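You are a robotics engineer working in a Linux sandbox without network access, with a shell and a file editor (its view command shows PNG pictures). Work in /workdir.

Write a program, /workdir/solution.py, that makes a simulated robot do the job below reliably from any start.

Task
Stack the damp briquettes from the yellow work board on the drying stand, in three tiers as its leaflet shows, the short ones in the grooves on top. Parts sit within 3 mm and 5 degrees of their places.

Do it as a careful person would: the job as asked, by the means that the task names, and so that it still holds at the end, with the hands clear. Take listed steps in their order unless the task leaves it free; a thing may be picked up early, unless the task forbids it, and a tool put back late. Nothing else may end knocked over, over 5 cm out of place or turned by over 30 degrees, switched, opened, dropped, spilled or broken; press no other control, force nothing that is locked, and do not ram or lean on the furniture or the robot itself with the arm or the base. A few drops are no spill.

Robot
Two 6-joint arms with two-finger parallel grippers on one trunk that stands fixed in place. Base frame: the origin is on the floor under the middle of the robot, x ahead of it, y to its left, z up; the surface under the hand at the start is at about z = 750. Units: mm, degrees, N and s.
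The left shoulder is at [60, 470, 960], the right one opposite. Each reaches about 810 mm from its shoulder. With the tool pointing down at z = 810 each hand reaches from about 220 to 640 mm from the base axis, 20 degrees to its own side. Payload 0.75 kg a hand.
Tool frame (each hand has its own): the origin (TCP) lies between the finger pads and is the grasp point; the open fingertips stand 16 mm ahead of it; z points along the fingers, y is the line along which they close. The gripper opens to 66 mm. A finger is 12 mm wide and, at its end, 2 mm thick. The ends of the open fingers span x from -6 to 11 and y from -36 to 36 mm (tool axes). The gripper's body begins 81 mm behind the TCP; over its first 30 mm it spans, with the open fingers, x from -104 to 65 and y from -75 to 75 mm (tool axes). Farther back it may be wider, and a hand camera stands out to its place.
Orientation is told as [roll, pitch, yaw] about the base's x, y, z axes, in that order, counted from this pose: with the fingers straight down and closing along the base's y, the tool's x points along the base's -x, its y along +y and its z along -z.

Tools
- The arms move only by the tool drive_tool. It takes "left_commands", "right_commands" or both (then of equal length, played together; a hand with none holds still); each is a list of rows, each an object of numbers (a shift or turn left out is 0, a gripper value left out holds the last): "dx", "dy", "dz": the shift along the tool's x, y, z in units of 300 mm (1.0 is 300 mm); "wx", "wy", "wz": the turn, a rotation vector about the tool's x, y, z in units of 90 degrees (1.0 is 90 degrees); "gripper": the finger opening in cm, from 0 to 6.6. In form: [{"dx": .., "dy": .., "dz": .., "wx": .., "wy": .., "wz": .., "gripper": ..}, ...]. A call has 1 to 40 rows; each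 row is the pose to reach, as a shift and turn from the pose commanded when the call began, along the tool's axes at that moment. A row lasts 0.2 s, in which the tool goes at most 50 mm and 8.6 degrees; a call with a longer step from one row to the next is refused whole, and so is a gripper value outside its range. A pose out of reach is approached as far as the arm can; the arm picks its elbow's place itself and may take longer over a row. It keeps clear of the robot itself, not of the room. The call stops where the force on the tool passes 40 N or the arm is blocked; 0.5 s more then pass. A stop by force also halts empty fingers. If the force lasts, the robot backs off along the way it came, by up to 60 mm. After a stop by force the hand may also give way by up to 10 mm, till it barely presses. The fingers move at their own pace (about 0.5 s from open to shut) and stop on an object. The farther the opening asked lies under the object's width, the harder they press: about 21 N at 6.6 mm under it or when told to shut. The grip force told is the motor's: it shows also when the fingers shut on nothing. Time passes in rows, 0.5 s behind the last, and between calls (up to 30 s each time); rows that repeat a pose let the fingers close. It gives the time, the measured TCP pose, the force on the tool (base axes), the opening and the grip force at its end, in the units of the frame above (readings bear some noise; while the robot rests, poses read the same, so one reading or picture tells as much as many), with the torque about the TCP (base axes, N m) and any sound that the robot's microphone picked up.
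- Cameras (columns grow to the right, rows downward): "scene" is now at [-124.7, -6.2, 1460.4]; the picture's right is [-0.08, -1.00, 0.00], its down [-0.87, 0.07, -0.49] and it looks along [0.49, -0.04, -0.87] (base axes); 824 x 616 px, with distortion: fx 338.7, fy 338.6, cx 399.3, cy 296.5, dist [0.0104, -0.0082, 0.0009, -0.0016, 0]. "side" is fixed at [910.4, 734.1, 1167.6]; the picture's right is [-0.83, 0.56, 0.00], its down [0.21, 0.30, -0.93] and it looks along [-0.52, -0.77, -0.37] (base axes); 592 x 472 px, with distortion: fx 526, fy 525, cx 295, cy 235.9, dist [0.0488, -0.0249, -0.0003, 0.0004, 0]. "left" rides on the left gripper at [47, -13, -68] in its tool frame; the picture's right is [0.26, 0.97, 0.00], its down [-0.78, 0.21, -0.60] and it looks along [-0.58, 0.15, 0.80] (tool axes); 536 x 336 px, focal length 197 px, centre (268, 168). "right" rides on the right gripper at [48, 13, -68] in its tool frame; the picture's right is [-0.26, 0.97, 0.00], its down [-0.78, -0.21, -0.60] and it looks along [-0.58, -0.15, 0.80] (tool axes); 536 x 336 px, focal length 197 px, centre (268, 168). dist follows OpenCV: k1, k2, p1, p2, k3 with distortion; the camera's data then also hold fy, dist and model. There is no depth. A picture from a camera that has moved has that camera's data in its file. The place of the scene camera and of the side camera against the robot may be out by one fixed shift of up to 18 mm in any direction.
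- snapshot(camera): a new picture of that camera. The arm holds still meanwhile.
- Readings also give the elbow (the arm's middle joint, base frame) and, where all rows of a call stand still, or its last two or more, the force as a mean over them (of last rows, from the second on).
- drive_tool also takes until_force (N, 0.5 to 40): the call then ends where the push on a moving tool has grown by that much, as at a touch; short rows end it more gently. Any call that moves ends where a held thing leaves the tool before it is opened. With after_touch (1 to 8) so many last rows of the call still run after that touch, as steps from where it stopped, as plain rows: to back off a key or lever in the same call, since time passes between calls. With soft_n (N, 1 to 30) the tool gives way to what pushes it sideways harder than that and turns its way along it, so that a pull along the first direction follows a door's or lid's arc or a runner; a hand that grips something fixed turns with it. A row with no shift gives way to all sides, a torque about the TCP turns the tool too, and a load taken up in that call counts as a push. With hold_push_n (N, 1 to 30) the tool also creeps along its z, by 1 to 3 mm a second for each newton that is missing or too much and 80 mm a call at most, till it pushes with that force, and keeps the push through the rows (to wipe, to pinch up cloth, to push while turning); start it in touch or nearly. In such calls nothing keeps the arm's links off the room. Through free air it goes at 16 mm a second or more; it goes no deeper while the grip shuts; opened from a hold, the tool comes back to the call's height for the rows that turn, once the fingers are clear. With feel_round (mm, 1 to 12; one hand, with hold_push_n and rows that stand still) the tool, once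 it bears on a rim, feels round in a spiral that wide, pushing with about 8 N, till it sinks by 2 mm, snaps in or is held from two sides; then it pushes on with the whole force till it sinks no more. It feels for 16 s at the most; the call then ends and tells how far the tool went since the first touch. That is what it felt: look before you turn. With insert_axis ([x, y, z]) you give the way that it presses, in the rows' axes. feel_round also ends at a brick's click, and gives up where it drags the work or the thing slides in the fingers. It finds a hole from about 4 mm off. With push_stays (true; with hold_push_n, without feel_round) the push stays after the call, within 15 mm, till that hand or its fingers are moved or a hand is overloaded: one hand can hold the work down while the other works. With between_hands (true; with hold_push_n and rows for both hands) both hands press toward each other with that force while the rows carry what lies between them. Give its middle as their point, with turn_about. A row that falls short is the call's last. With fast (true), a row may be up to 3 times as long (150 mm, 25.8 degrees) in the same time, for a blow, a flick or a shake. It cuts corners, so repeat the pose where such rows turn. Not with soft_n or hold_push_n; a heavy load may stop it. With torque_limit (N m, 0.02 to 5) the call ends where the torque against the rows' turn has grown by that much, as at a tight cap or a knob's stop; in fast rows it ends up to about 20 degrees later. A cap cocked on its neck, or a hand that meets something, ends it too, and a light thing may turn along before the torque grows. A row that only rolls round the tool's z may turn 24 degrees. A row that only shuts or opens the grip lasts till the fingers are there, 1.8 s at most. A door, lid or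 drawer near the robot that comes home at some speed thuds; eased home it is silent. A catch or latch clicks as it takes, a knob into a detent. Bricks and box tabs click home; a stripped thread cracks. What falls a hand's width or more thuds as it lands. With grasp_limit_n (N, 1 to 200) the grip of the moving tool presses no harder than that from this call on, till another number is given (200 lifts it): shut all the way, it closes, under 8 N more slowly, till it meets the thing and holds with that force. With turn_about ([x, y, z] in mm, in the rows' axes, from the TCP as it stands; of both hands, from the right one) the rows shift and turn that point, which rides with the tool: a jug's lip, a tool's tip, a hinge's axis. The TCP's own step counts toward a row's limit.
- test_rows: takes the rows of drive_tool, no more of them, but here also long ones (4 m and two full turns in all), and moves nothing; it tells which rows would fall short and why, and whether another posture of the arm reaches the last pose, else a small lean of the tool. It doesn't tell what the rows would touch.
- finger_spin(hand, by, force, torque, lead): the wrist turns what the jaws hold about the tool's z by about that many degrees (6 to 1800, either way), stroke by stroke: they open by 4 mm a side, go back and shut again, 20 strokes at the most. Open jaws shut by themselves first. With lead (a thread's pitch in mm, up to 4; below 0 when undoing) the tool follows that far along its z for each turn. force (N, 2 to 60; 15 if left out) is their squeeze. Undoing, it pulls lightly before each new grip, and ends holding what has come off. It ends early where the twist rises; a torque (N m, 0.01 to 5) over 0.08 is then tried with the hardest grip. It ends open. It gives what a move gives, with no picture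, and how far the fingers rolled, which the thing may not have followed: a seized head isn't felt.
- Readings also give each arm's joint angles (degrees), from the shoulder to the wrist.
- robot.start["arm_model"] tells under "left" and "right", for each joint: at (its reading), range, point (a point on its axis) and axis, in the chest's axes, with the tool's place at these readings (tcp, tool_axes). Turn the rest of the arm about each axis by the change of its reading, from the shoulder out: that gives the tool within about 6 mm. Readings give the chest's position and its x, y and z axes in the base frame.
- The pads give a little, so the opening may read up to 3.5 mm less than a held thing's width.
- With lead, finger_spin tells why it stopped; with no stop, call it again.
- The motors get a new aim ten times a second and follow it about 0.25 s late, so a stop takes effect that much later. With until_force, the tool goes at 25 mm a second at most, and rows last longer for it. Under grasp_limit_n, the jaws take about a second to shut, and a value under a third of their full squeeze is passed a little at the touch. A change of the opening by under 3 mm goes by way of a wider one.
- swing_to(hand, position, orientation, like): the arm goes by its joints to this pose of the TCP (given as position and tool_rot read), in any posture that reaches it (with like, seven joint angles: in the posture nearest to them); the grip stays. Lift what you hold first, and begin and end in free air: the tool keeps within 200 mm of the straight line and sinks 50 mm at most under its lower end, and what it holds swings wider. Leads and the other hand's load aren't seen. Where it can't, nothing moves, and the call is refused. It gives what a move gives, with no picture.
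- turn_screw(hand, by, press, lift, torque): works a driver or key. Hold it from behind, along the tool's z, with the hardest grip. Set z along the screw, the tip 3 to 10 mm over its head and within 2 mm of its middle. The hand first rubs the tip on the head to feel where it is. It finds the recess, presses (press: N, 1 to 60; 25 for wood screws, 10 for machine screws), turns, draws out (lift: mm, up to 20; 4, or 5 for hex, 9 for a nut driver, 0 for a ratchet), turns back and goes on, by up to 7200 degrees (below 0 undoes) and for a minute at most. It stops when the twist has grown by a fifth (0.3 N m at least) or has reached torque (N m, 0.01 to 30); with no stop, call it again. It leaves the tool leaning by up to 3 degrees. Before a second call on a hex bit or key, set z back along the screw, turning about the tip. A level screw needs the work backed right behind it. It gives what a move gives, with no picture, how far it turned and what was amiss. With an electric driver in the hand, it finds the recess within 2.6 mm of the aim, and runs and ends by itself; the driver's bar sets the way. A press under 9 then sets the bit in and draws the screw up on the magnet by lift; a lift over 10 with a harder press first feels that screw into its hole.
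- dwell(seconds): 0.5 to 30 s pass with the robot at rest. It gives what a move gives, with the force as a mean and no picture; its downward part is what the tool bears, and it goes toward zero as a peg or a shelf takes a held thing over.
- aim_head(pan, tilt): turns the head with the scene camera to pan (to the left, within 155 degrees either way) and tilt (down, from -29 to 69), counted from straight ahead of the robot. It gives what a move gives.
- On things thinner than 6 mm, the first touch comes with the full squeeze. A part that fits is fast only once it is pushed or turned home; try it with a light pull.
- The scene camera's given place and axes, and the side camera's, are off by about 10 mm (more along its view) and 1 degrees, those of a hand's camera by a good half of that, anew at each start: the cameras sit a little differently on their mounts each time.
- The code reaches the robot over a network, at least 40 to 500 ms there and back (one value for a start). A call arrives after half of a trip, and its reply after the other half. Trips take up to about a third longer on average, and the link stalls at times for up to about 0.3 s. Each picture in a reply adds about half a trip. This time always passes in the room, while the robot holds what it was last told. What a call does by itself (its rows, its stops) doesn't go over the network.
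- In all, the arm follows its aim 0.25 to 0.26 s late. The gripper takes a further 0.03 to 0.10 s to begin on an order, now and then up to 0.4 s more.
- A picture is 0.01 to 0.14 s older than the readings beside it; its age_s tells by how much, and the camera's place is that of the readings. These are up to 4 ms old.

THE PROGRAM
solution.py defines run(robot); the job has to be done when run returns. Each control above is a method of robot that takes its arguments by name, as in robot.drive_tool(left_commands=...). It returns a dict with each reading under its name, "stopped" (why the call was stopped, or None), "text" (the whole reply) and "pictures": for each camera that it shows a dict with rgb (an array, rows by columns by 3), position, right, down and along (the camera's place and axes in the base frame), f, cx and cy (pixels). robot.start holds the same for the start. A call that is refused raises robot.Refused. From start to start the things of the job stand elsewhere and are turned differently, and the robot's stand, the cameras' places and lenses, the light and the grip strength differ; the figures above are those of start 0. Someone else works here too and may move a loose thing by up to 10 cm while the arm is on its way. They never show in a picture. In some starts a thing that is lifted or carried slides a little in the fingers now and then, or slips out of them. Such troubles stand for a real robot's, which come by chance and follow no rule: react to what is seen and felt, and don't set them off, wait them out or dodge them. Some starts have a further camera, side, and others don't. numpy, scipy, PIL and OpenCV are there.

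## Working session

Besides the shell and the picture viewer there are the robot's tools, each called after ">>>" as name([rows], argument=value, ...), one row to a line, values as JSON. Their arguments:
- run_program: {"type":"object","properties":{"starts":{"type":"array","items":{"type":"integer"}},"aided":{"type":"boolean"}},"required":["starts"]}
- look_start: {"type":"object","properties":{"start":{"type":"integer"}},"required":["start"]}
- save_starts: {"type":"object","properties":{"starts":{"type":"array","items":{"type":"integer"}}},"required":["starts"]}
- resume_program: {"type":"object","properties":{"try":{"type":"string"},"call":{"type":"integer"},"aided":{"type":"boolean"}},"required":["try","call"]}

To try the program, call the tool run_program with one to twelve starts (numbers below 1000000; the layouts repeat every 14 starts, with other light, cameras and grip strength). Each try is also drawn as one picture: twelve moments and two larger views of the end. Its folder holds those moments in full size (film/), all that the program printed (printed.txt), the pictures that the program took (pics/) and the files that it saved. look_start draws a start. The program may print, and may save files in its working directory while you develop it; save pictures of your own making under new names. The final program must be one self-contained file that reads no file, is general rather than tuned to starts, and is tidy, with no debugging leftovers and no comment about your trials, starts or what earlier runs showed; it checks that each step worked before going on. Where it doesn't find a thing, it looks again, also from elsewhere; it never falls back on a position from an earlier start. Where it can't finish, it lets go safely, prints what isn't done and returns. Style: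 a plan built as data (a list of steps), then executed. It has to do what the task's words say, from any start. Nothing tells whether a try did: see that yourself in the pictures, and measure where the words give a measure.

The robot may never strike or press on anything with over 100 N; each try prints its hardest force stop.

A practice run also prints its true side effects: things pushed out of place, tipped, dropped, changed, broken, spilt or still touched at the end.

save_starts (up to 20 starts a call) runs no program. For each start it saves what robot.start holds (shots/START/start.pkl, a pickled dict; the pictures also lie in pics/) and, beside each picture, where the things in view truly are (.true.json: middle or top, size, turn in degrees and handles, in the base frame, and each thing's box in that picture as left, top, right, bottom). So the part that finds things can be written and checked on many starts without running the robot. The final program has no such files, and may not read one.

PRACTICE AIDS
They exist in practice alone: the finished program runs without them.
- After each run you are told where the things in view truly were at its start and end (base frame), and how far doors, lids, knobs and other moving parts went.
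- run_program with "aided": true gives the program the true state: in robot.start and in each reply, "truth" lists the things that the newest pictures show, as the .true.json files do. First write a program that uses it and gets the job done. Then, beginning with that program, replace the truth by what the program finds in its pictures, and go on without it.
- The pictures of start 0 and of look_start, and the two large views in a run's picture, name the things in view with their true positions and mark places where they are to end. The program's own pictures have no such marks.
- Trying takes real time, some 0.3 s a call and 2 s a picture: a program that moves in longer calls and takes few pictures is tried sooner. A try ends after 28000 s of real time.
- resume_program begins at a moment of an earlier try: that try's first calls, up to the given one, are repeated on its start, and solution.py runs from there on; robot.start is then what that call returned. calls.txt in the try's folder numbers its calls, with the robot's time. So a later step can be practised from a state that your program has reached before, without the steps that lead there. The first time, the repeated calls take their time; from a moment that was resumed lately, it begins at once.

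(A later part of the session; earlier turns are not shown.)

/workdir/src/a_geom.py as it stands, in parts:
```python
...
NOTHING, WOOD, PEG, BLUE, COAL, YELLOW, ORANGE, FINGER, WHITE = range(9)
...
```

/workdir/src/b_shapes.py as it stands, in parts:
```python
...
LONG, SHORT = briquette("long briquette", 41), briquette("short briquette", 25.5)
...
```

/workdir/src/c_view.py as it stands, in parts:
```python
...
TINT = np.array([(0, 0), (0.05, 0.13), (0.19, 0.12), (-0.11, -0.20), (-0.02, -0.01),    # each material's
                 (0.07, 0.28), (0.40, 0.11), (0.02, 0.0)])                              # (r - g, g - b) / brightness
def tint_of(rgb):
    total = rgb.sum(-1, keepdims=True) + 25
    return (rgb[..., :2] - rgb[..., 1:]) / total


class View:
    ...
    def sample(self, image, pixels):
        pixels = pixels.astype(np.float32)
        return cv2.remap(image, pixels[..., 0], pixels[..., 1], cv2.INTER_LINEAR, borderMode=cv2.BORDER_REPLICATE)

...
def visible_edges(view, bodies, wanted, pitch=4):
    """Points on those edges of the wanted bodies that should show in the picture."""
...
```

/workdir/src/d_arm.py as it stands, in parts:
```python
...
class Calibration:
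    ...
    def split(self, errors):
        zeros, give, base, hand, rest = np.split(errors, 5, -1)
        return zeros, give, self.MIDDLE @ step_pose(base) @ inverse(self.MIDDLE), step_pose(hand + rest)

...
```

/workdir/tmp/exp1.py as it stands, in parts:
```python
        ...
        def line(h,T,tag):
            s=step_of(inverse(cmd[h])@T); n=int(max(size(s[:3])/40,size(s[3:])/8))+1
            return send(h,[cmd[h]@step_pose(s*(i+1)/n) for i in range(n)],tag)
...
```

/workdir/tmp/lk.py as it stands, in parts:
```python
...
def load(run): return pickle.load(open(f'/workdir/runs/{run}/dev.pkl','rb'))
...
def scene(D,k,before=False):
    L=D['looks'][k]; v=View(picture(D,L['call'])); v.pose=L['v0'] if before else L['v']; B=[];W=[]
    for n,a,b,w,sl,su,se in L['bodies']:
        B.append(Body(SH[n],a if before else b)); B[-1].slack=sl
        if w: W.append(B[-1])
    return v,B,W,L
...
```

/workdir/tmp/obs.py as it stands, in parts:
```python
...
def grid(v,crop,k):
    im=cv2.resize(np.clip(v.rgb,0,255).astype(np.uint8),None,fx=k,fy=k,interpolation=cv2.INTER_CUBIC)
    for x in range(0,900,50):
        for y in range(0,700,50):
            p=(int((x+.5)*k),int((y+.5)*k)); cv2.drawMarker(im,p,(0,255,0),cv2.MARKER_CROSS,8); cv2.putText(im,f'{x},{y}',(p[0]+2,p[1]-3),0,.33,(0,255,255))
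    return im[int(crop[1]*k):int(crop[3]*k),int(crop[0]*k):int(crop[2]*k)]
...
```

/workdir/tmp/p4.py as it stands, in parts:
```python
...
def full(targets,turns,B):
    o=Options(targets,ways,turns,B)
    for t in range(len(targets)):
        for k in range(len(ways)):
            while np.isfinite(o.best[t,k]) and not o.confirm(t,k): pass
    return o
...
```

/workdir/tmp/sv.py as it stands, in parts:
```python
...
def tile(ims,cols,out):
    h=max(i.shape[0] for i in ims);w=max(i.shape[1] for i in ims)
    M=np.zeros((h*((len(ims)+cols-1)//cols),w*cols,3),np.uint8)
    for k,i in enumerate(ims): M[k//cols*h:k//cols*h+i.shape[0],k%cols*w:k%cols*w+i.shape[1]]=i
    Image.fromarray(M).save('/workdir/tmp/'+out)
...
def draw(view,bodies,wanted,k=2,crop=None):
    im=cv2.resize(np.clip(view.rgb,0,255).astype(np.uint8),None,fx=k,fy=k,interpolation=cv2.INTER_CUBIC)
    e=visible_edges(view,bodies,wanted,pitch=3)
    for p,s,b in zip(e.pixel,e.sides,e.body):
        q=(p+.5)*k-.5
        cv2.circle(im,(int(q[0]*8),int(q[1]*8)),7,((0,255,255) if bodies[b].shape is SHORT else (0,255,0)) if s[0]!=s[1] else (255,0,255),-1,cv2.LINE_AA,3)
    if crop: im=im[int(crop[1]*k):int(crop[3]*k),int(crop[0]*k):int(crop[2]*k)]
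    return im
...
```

```bash
cd /workdir && for s in 14 15 17 18 20 21 24 27; do echo "== $s"; grep "fit#" runs/009_start$s/log.txt | head -18 | grep -E "fi[0-9]|st[0-9]" | grep -v "ra.*ra.*ra.*ra.*lo.*lo.*lo.*lo.*lo.*lo.*lo.*lo.*lo.*lo.*lo.*lo" | cut -c1-170 | head -9; done
```

```text
== 14
7 13   fit#0 step 0.0 0.0 0.1 -0.4 -0.7 -0.0 | st84/342 bo71/239 0.3s
10 26   fit#4 step -0.3 -6.1 8.0 0.1 0.0 0.1 | fi67/51 fi96/50 0.0s
10 26   fit#5 step -2.9 -5.4 1.4 -1.4 -0.1 -0.3 | st84/377 bo100/83 ra93/249 0.5s
12 28   fit#6 step -0.0 0.0 0.0 0.0 0.0 -0.0 | fi56/50 fi98/51 0.0s
12 28   fit#7 step -0.3 0.8 -0.7 0.1 0.1 -0.1 | st95/378 bo100/56 ra92/219 ra94/136 0.4s
17 42   fit#8 step 3.8 -7.1 0.6 0.0 0.1 -0.5 | fi96/45 fi82/49 0.0s
17 42   fit#9 step 8.5 3.0 -8.1 -2.3 0.1 -0.7 | st86/503 bo100/71 ra95/213 0.5s
19 45   fit#10 step 0.9 0.4 -1.3 0.0 0.0 0.0 | fi98/48 fi67/39 0.0s
19 45   fit#11 step 0.4 -2.5 1.1 0.1 -0.1 0.0 | st90/422 bo100/43 ra92/209 ra95/113 0.4s
== 15
7 13   fit#0 step 0.0 0.0 -12.6 -0.1 0.1 -0.0 | st86/270 bo72/199 0.2s
10 26   fit#4 step 3.8 5.2 5.8 -0.1 0.0 0.3 | fi90/49 fi98/42 0.0s
10 26   fit#5 step -8.9 4.2 0.3 -0.4 -2.0 0.1 | st87/329 bo100/55 ra88/232 0.4s
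12 28   fit#6 step -0.0 -0.0 0.1 0.0 0.0 0.0 | fi49/45 fi95/44 0.0s
14 31   fit#7 step -0.0 0.0 -0.1 0.0 0.0 0.0 | fi40/52 fi98/45 0.0s
16 33   fit#8 step -0.0 -0.0 0.1 -0.0 0.0 0.1 | fi76/50 fi98/44 0.0s
16 33   fit#9 step -0.5 0.8 -0.2 0.3 0.1 -0.1 | st88/388 bo100/54 ra92/238 ra95/168 0.4s
21 48   fit#10 step -1.7 3.9 7.9 0.0 -0.1 0.3 | fi94/47 fi98/53 0.0s
21 48   fit#11 step -3.9 -10.2 3.1 1.1 -0.1 -1.0 | st86/406 bo100/31 ra95/206 0.4s
== 17
7 14   fit#0 step 0.0 -0.0 -5.3 0.7 0.3 0.0 | st82/345 bo75/224 0.3s
10 27   fit#4 step 2.7 -1.1 -6.8 0.0 0.1 0.1 | fi38/48 fi98/45 0.0s
12 30   fit#5 step 1.7 -1.3 -7.7 -0.0 0.1 0.2 | fi66/41 fi98/41 0.0s
12 30   fit#6 step -21.4 8.1 -7.2 1.9 0.5 -6.2 | st85/398 bo98/60 ra93/239 ra94/154 ra94/112 0.8s
14 34   fit#7 step 0.6 0.3 -0.0 -0.0 0.0 0.0 | fi40/40 fi98/42 0.0s
16 36   fit#8 step 1.0 0.1 0.7 0.0 0.0 0.0 | fi36/47 fi96/45 0.0s
18 39   fit#9 step 0.1 0.1 -0.3 -0.0 0.0 0.0 | fi70/40 fi98/41 0.0s
18 39   fit#10 step 0.5 0.2 0.9 -0.0 -0.0 -0.1 | st86/346 bo100/72 ra91/188 0.2s
23 53   fit#11 step 3.8 0.5 -7.7 0.1 -0.0 0.1 | fi98/43 fi82/44 0.0s
== 18
7 14   fit#0 step 0.0 0.0 -5.7 0.1 -0.6 -0.0 | st84/286 bo66/213 0.3s
10 27   fit#4 step -0.4 -2.4 1.8 0.0 0.0 0.0 | fi69/51 fi98/44 0.0s
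10 27   fit#5 step 6.0 3.6 1.1 -0.5 1.6 -5.2 | st84/374 bo71/75 ra92/225 0.5s
12 30   fit#6 step -0.1 -0.0 0.2 0.0 0.0 0.0 | fi76/38 fi98/44 0.0s
12 30   fit#7 step -1.8 0.8 -1.1 0.1 0.6 -0.3 | st90/570 bo90/39 ra91/99 ra93/135 lo100/25 0.5s
17 45   fit#8 step -4.2 -0.8 -3.3 -0.0 -0.1 -0.1 | fi98/42 fi60/47 0.0s
17 45   fit#9 step -3.9 3.5 -3.1 -1.4 -1.6 4.0 | st90/489 bo72/60 ra95/198 0.6s
19 48   fit#10 step -0.0 -0.0 0.2 0.0 -0.0 -0.0 | fi98/47 fi74/42 0.0s
19 48   fit#11 step 0.5 -0.1 0.3 0.0 -0.1 -0.0 | st93/421 bo100/37 ra88/125 ra89/206 0.4s
== 20
7 13   fit#0 step 0.0 0.0 -8.9 0.4 0.1 -0.0 | st91/285 bo67/203 0.2s
10 28   fit#7 step 0.4 1.5 3.5 0.0 0.0 -0.0 | fi92/48 fi98/48 0.0s
10 28   fit#8 step 1.0 2.5 2.8 -2.0 -1.9 3.1 | st87/346 bo100/54 ra94/234 0.4s
12 31   fit#9 step 0.0 -0.1 0.3 0.0 0.0 -0.0 | fi51/43 fi98/43 0.0s
12 31   fit#10 step -0.2 0.8 -0.7 0.1 0.2 -0.1 | st94/370 bo100/37 ra94/225 ra92/116 0.4s
17 45   fit#11 step -2.7 -0.8 5.8 0.1 -0.1 0.9 | fi96/52 fi90/50 0.0s
17 45   fit#12 step -9.8 0.3 3.3 1.3 -0.4 -1.5 | st85/382 bo100/48 ra92/232 0.4s
19 48   fit#13 step -0.0 -0.1 0.4 0.0 0.0 0.1 | fi98/47 fi80/50 0.0s
19 48   fit#14 step 0.1 0.2 0.0 0.3 0.0 0.0 | st94/395 bo100/38 ra95/206 ra91/116 0.4s
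== 21
8 15   fit#0 step 0.0 0.0 -18.3 0.8 0.9 -0.0 | st91/276 bo77/192 0.2s
8 15   fit#3 step 0.0 0.0 0.9 -0.0 0.2 0.0 | st86/273 bo100/130 ra81/86 ra82/114 ra74/98 ra71/81 lo100/35 lo100/32 lo100/32 lo100/29 lo100/32 lo100/33 lo100/32 lo100/33 l
11 28   fit#4 step -5.0 -1.7 10.2 -0.1 -0.2 0.6 | fi73/55 fi98/53 0.0s
11 28   fit#5 step -6.9 1.0 -5.0 0.0 0.2 1.2 | st81/346 bo95/65 ra91/239 0.5s
13 31   fit#6 step -1.3 0.4 -1.8 -0.0 -0.0 0.0 | fi68/44 fi98/51 0.0s
13 31   fit#7 step -1.1 1.9 0.6 0.2 0.3 -0.0 | st95/353 bo98/47 ra93/204 ra90/99 ra93/65 0.5s
18 46   fit#8 step -3.2 -0.1 1.1 0.0 0.0 -0.5 | fi94/47 fi76/46 0.0s
18 46   fit#9 step 2.0 -0.2 -12.1 -1.1 -1.5 2.5 | st85/439 bo100/57 ra94/216 0.5s
20 50   fit#10 step 1.1 0.2 -0.2 0.0 0.0 -0.0 | fi98/43 fi76/45 0.0s
== 24
7 14   fit#0 step 0.0 0.0 -5.4 -0.3 -0.4 0.0 | st82/327 bo76/223 0.3s
10 27   fit#4 step -0.9 1.7 8.6 -0.0 0.0 0.0 | fi33/54 fi98/46 0.0s
12 29   fit#5 step -1.9 1.7 7.3 0.0 -0.0 0.1 | fi50/44 fi98/49 0.0s
14 32   fit#6 step -1.4 1.8 7.6 -0.0 0.0 0.1 | fi35/46 fi98/49 0.0s
16 34   fit#7 step -3.0 2.7 2.1 -0.0 -0.0 0.1 | fi60/48 fi100/46 0.0s
16 34   fit#8 step 11.6 -2.9 -0.4 -0.5 -0.4 5.2 | st87/382 bo100/59 ra94/240 ra94/163 0.6s
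18 37   fit#9 step -0.0 0.0 0.1 0.0 0.0 0.0 | fi56/39 fi98/46 0.0s
18 37   fit#10 step 0.4 -0.2 -0.0 -0.0 0.1 -0.0 | st85/335 bo100/69 ra89/201 0.3s
23 52   fit#11 step -1.2 -0.5 -1.6 0.0 -0.0 0.0 | fi98/45 fi75/48 0.0s
== 27
7 15   fit#0 step 0.0 0.0 -3.5 1.1 -0.2 -0.0 | st86/316 bo77/224 0.3s
10 33   fit#7 step -0.4 2.5 7.7 -0.0 -0.0 0.3 | fi81/54 fi96/48 0.0s
10 33   fit#8 step -0.8 13.3 -1.6 -3.3 0.7 -3.0 | st62/308 bo54/54 ra37/229 0.4s
12 36   fit#9 step -1.3 0.2 -1.1 0.0 -0.0 0.0 | fi62/42 fi89/46 0.0s
12 36   fit#10 step -1.7 0.5 -2.0 -0.4 0.4 -0.1 | st63/350 bo64/39 ra42/214 ra47/98 ra53/71 0.5s
17 52   fit#11 step 7.8 2.0 -0.7 -0.1 0.2 -0.4 | fi91/45 fi77/44 0.0s
17 52   fit#12 step 14.2 -17.5 -10.5 -0.8 -1.1 -0.7 | st85/334 bo100/44 ra92/213 0.4s
19 55   fit#13 step 1.0 0.6 -1.6 -0.0 0.0 -0.0 | fi95/41 fi61/31 0.0s
19 55   fit#14 step 0.9 -1.5 1.4 -0.1 -0.1 -0.0 | st90/345 bo100/35 ra92/206 ra93/102 0.4s
```

```bash
cd /workdir/tmp && export OMP_NUM_THREADS=1 OPENBLAS_NUM_THREADS=1 && cat > fv.py <<'E'
from lk import *
ims=[]
for spec in sys.argv[1:]:
    run,a=spec.split(':'); D=load(run); v,B,W,L=scene(D,int(a))
    v.rgb=255*(v.rgb/255)**0.6
    im=draw(v,B,W,3,(110,130,430,336)); im=np.ascontiguousarray(im); cv2.putText(im,spec,(5,18),0,0.6,(255,255,255),2); ims.append(im)
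tile(ims,2,'m1.png')
E
python3 fv.py 009_start24:4 009_start24:5 009_start20:7 009_start17:4 009_start18:4 009_start18:6
```

```text
(no output)
```

View /workdir/tmp/m1.png

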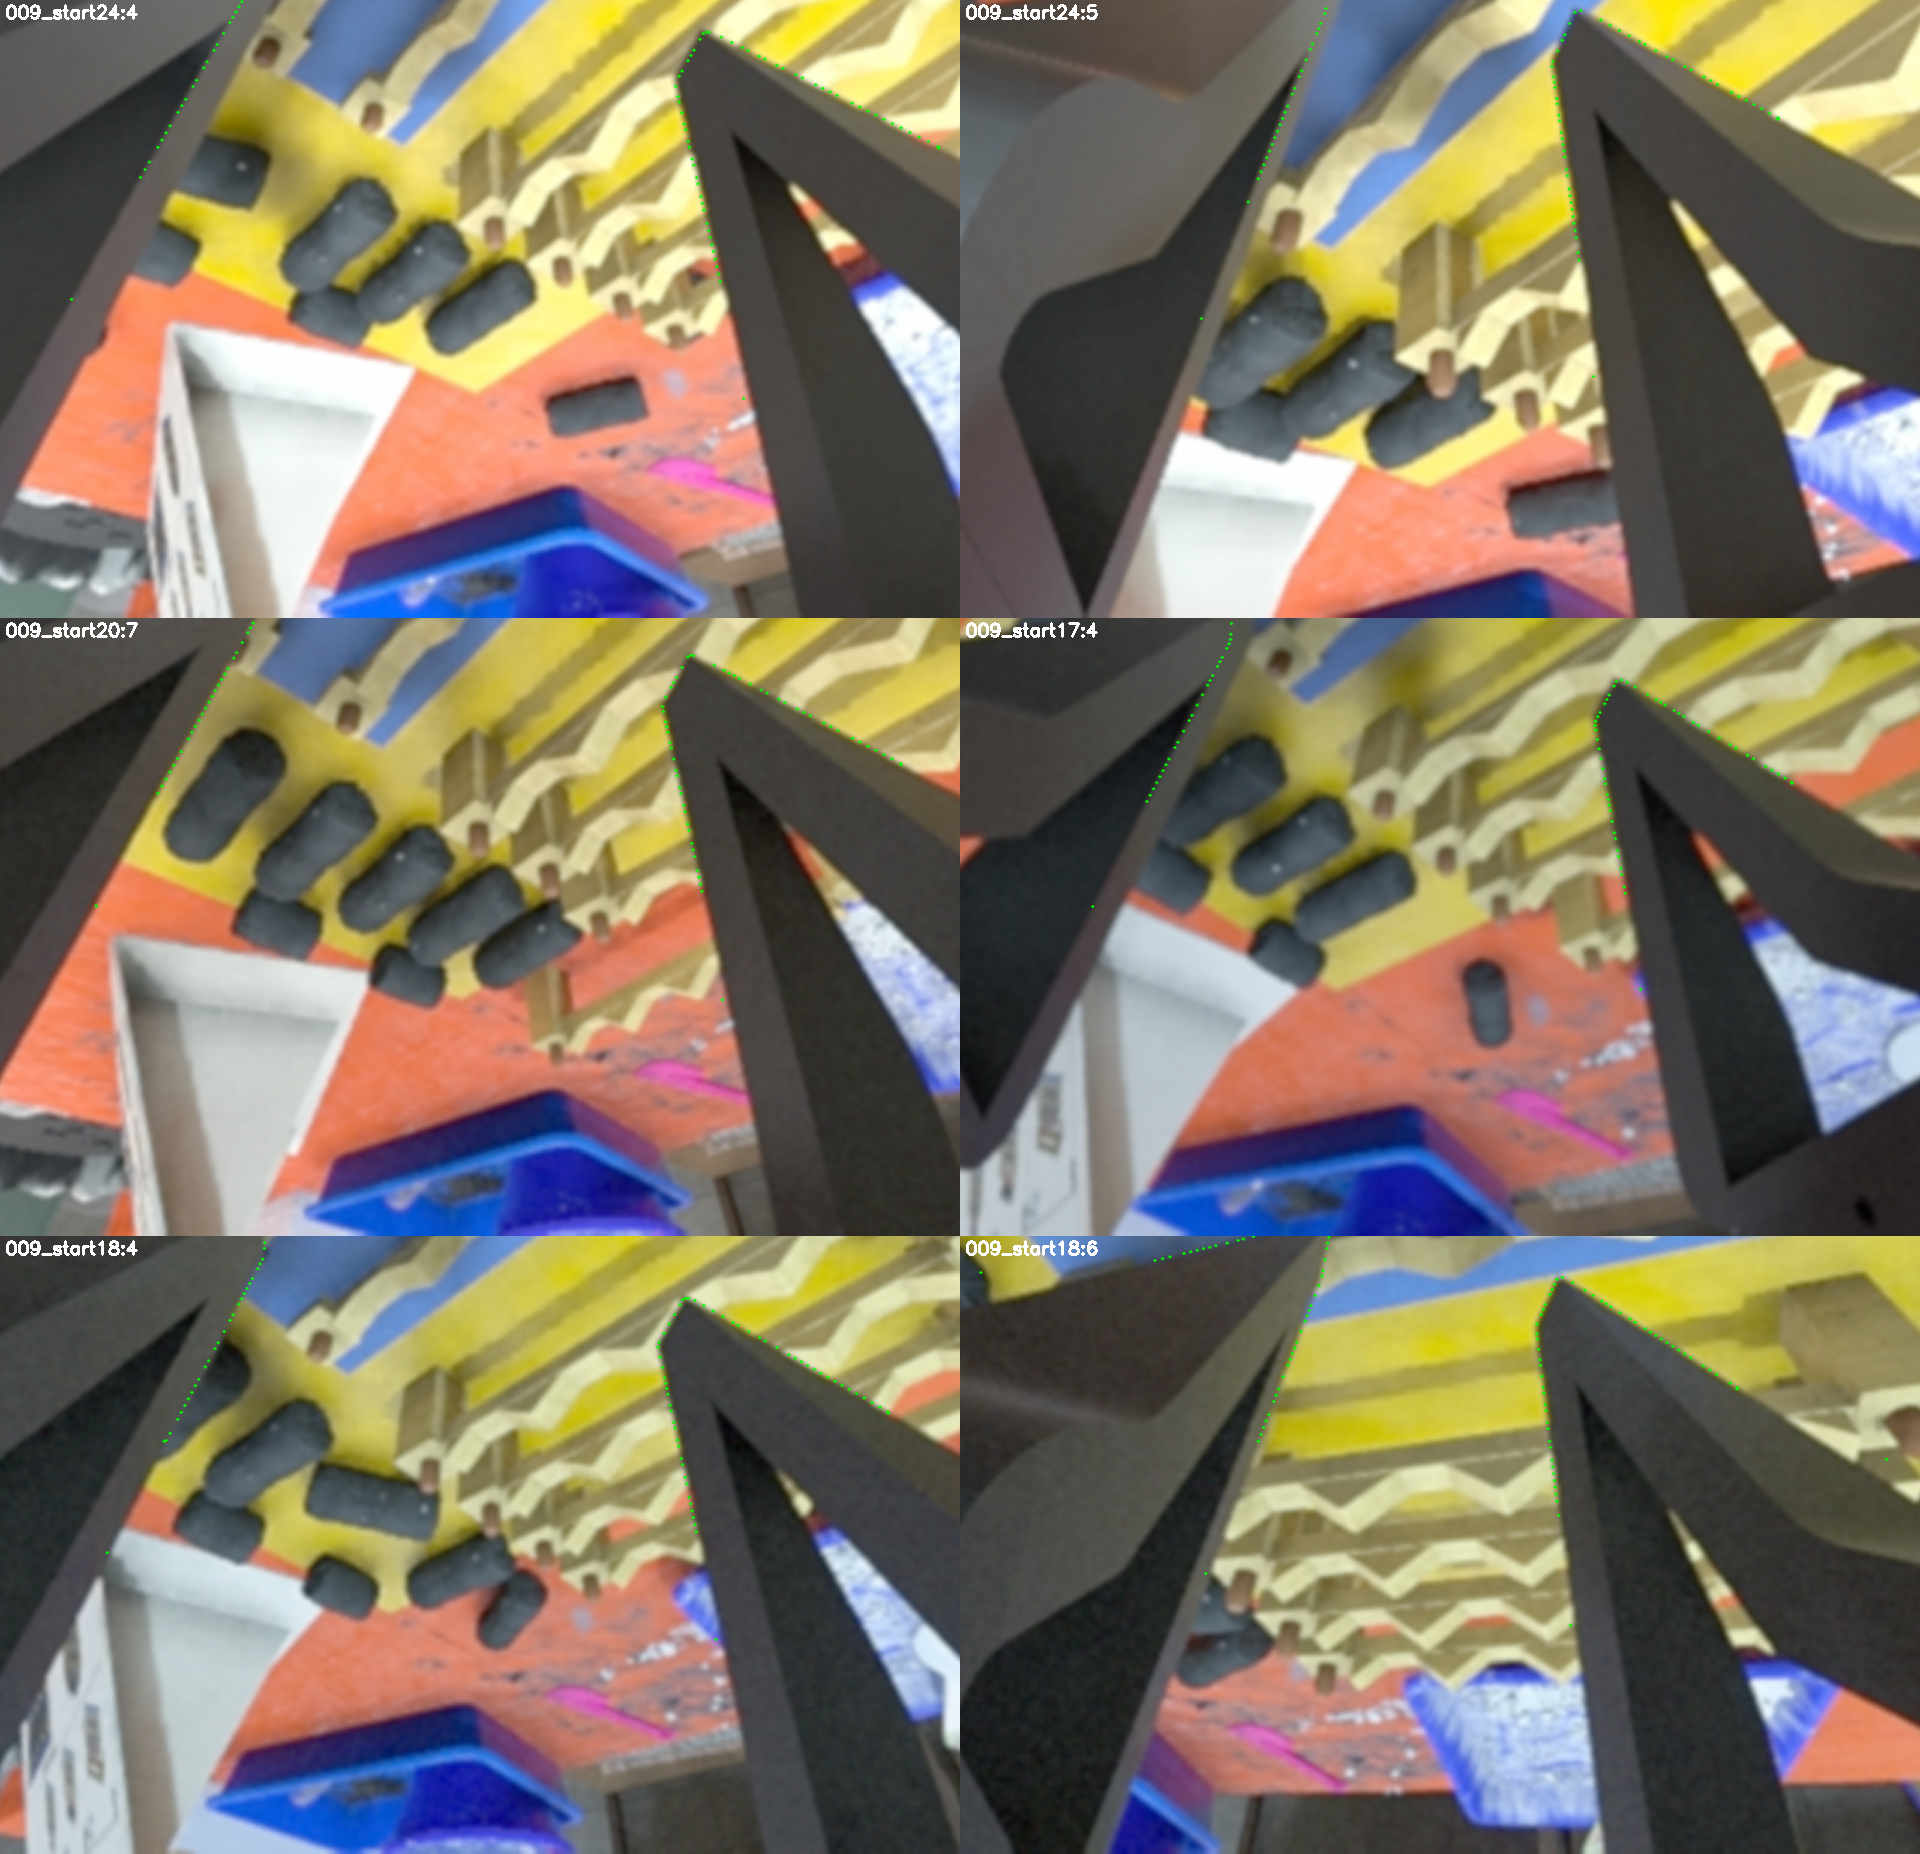

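```bash
cd /workdir/tmp && export OMP_NUM_THREADS=1 OPENBLAS_NUM_THREADS=1 && cat > st1.py <<'E'
from lk import *
import matplotlib; matplotlib.use('Agg'); import matplotlib.pyplot as plt
runs=[14,15,17,18,20,21,24,27]
fig,ax=plt.subplots(4,4,figsize=(18,14))
for n,s in enumerate(runs):
    D=load('009_start%d'%s); ins=[];outs=[];fin=[]; seen=set(); ws=[]
    for k,L in enumerate(D['looks']):
        if L['doubt'] is None or not L['riders'] or L['call'] in seen: continue
        seen.add(L['call'])
        if len(seen)%3: continue
        v,B,W,L=scene(D,k); good=[b for b,r in zip(B,L['bodies']) if r[3] and r[5]>0.6 and b.shape in (LONG,SHORT)]
        white=np.percentile(v.rgb.max(-1),90); ws.append(white)
        def feat(px):
            rgb=v.sample(v.rgb,px[None])[0]; return np.c_[rgb.max(-1)/white,np.linalg.norm(tint_of(rgb)-TINT[COAL],axis=-1)]
        if good:
            e=visible_edges(v,B,good); m=(e.sides==COAL).any(1); sg=np.where(e.sides[m,0]==COAL,-1,1)[:,None]
            if m.any():
                ins.append(feat(e.pixel[m]+sg*e.across[m]*3)); outs.append(feat(e.pixel[m]-sg*e.across[m]*3))
        F=[b for b in B if b.shape.name=='finger']; e=visible_edges(v,B,F); sg=np.where(e.sides[:,0]==FINGER,-1,1)[:,None]
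        if len(sg): fin.append(feat(e.pixel+sg*e.across*4))
    a=ax[n//2,2*(n%2)]; i=np.vstack(ins);o=np.vstack(outs); a.plot(*o.T,'r.',ms=1.5); a.plot(*i.T,'k.',ms=1.5); a.set_title('%d white %.0f-%.0f'%(s,min(ws),max(ws))); a.axis([0,1.2,0,.5]); a.grid()
    a=ax[n//2,2*(n%2)+1]; a.plot(*np.vstack(fin).T,'b.',ms=1.5); a.axis([0,1.2,0,.5]); a.grid()
plt.tight_layout(); plt.savefig('m1.png',dpi=80)
E
python3 st1.py
```

```text
Traceback (most recent call last):
  File "/workdir/tmp/st1.py", line 2, in <module>
    import matplotlib; matplotlib.use('Agg'); import matplotlib.pyplot as plt
    ^^^^^^^^^^^^^^^^^
ModuleNotFoundError: No module named 'matplotlib'
```

View /workdir/tmp/m1.png

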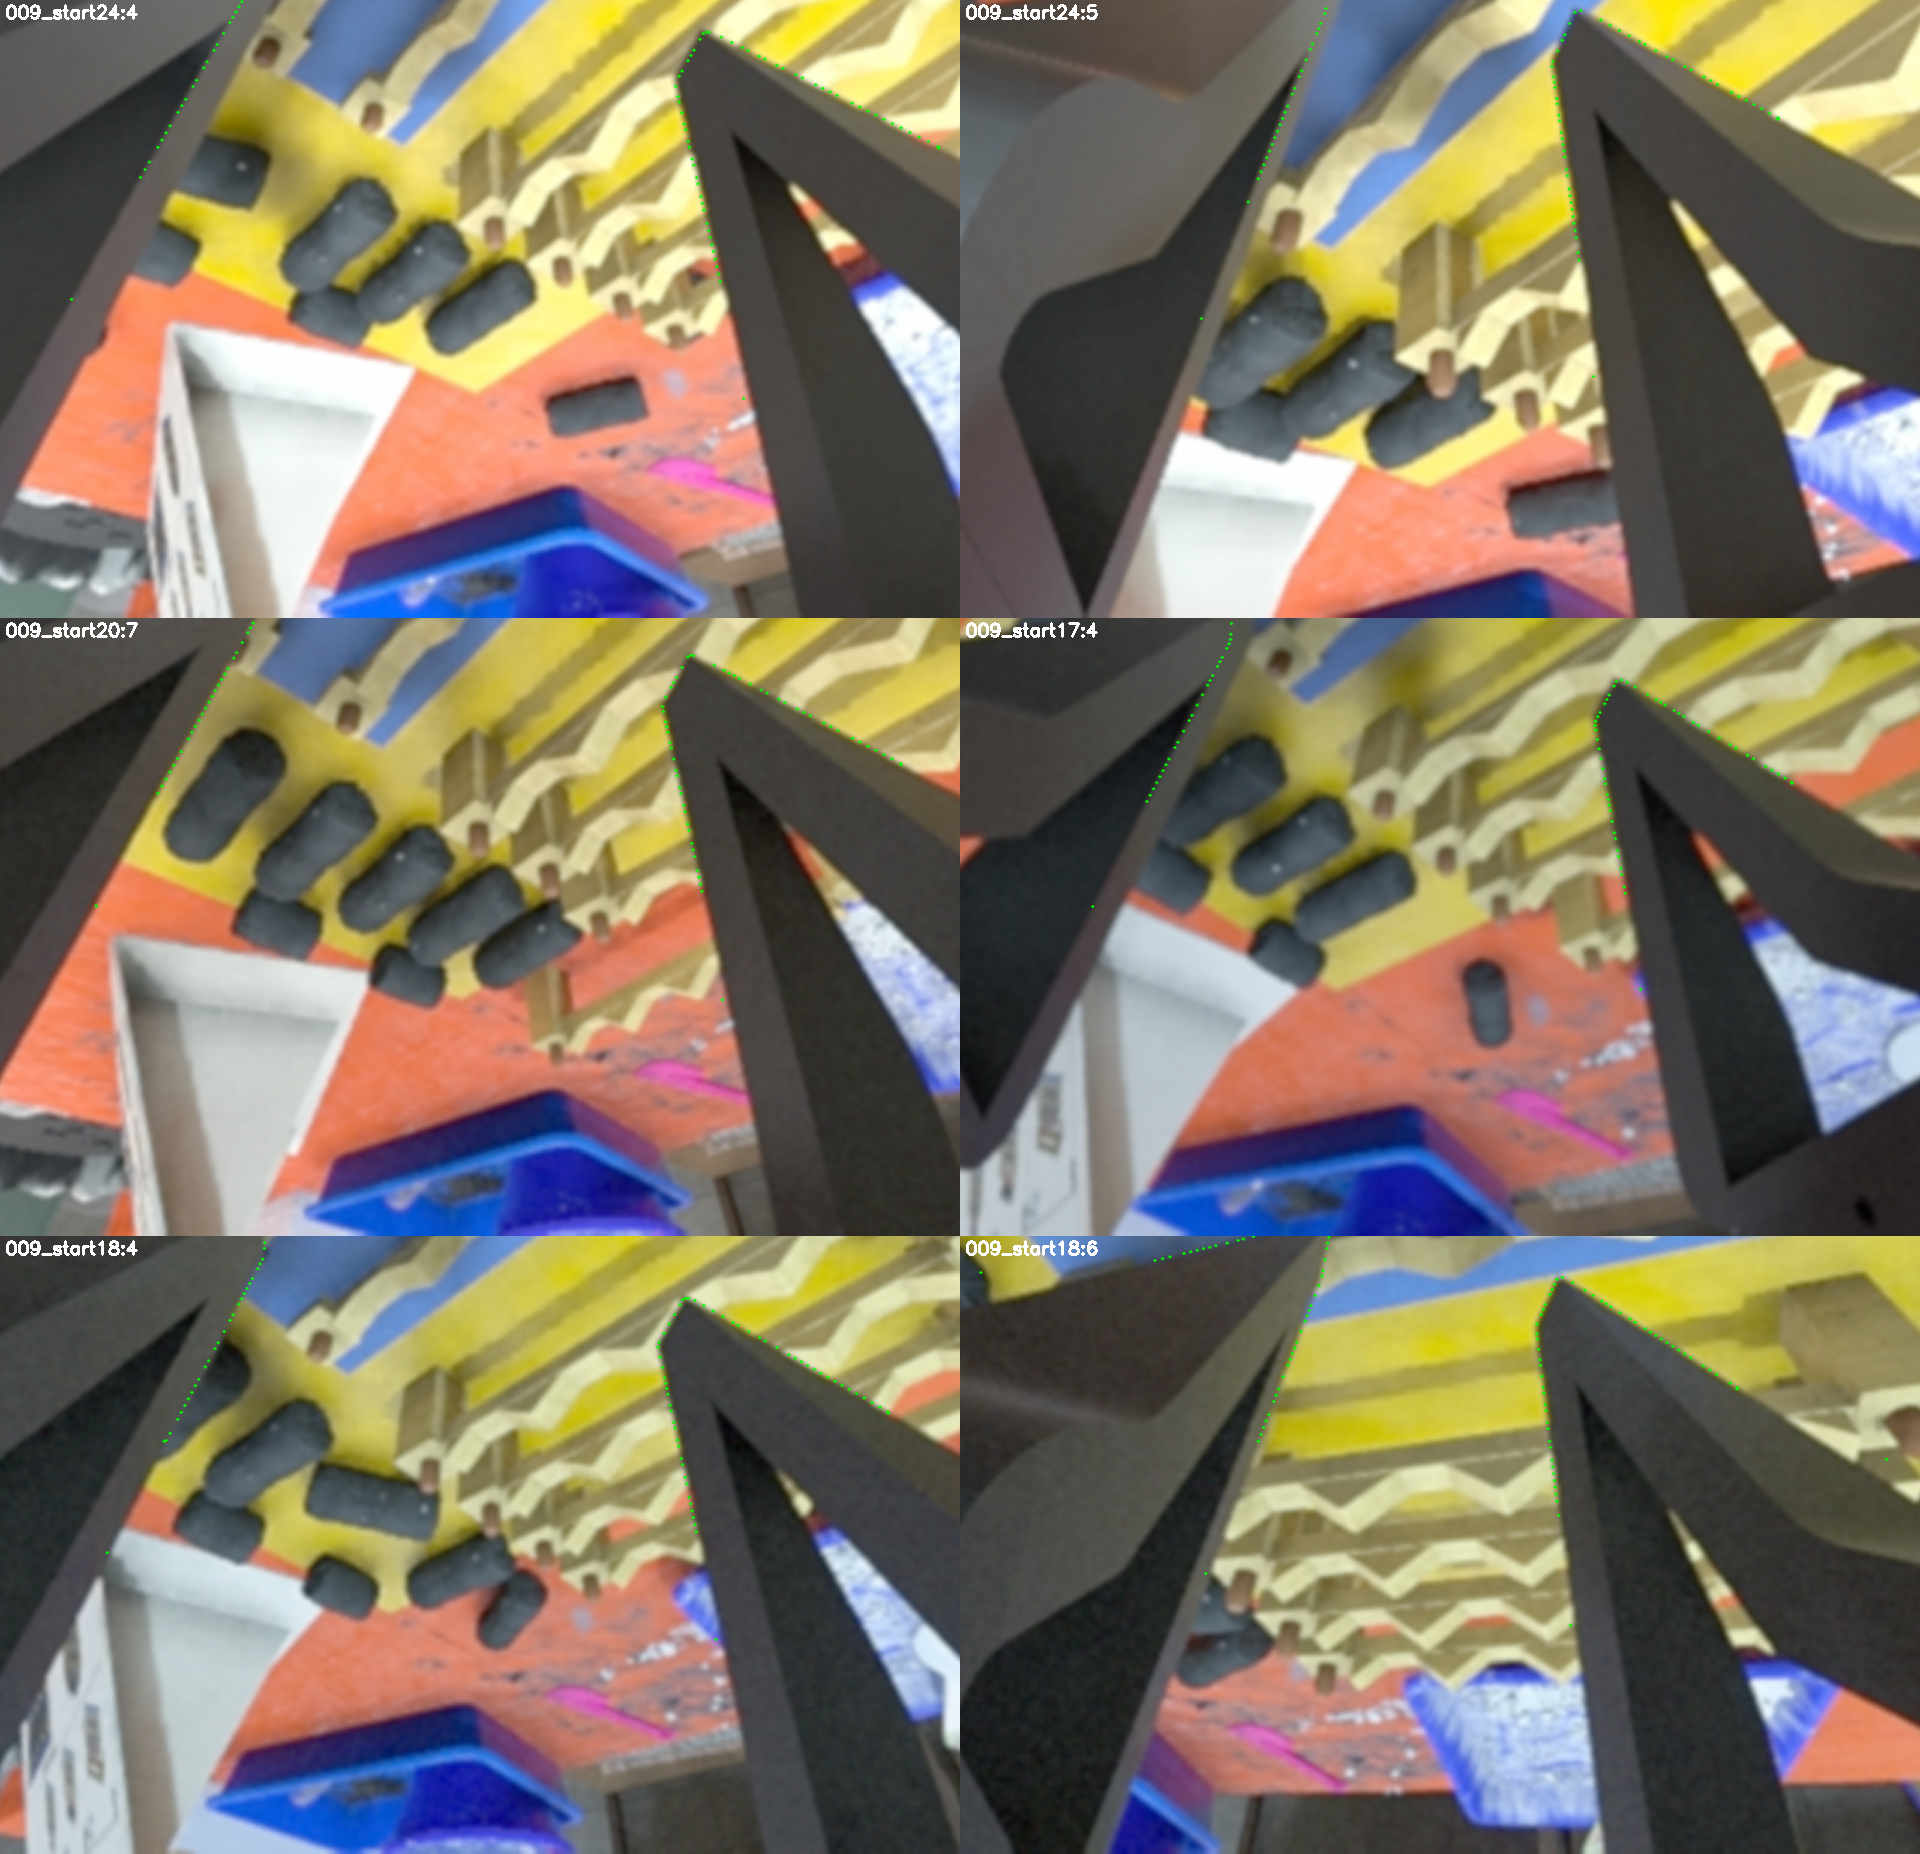

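```bash
cd /workdir/tmp && export OMP_NUM_THREADS=1 OPENBLAS_NUM_THREADS=1 && cat > st1.py <<'E'
from lk import *
runs=[14,15,17,18,20,21,24,27]; ims=[]
def panel(sets,title):
    im=np.full((250,360,3),255,np.uint8)
    for g in np.arange(0,1.21,.2): cv2.line(im,(int(g*300),0),(int(g*300),250),(200,200,200))
    for g in np.arange(0,.51,.1): cv2.line(im,(0,249-int(g*500)),(360,249-int(g*500)),(200,200,200))
    for P,c in sets:
        x=np.clip(P[:,0]*300,0,359).astype(int); y=np.clip(249-P[:,1]*500,0,249).astype(int); im[y,x]=c
    cv2.putText(im,title,(5,18),0,0.5,(0,0,255),1); return im
for n,s in enumerate(runs):
    D=load('009_start%d'%s); ins=[];outs=[];fin=[]; seen=set(); ws=[]
    for k,L in enumerate(D['looks']):
        if L['doubt'] is None or not L['riders'] or L['call'] in seen: continue
        seen.add(L['call'])
        if len(seen)%3: continue
        v,B,W,L=scene(D,k); good=[b for b,r in zip(B,L['bodies']) if r[3] and r[5]>0.6 and b.shape in (LONG,SHORT)]
        white=np.percentile(v.rgb.max(-1),90); ws.append(white)
        def feat(px):
            rgb=v.sample(v.rgb,px[None])[0]; return np.c_[rgb.max(-1)/white,np.linalg.norm(tint_of(rgb)-TINT[COAL],axis=-1)]
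        if good:
            e=visible_edges(v,B,good); m=(e.sides==COAL).any(1); sg=np.where(e.sides[m,0]==COAL,-1,1)[:,None]
            if m.any():
                ins.append(feat(e.pixel[m]+sg*e.across[m]*3)); outs.append(feat(e.pixel[m]-sg*e.across[m]*3))
        F=[b for b in B if b.shape.name=='finger']; e=visible_edges(v,B,F); sg=np.where(e.sides[:,0]==FINGER,-1,1)[:,None]
        if len(sg): fin.append(feat(e.pixel+sg*e.across*4))
    if not ins: continue
    ims+=[panel([(np.vstack(outs),(255,0,0)),(np.vstack(ins),(0,0,0))],'%d white %.0f-%.0f'%(s,min(ws),max(ws))),panel([(np.vstack(fin),(0,0,255))],'finger')]
tile(ims,4,'m1.png')
E
python3 st1.py && echo ok
```

```text
ok
```

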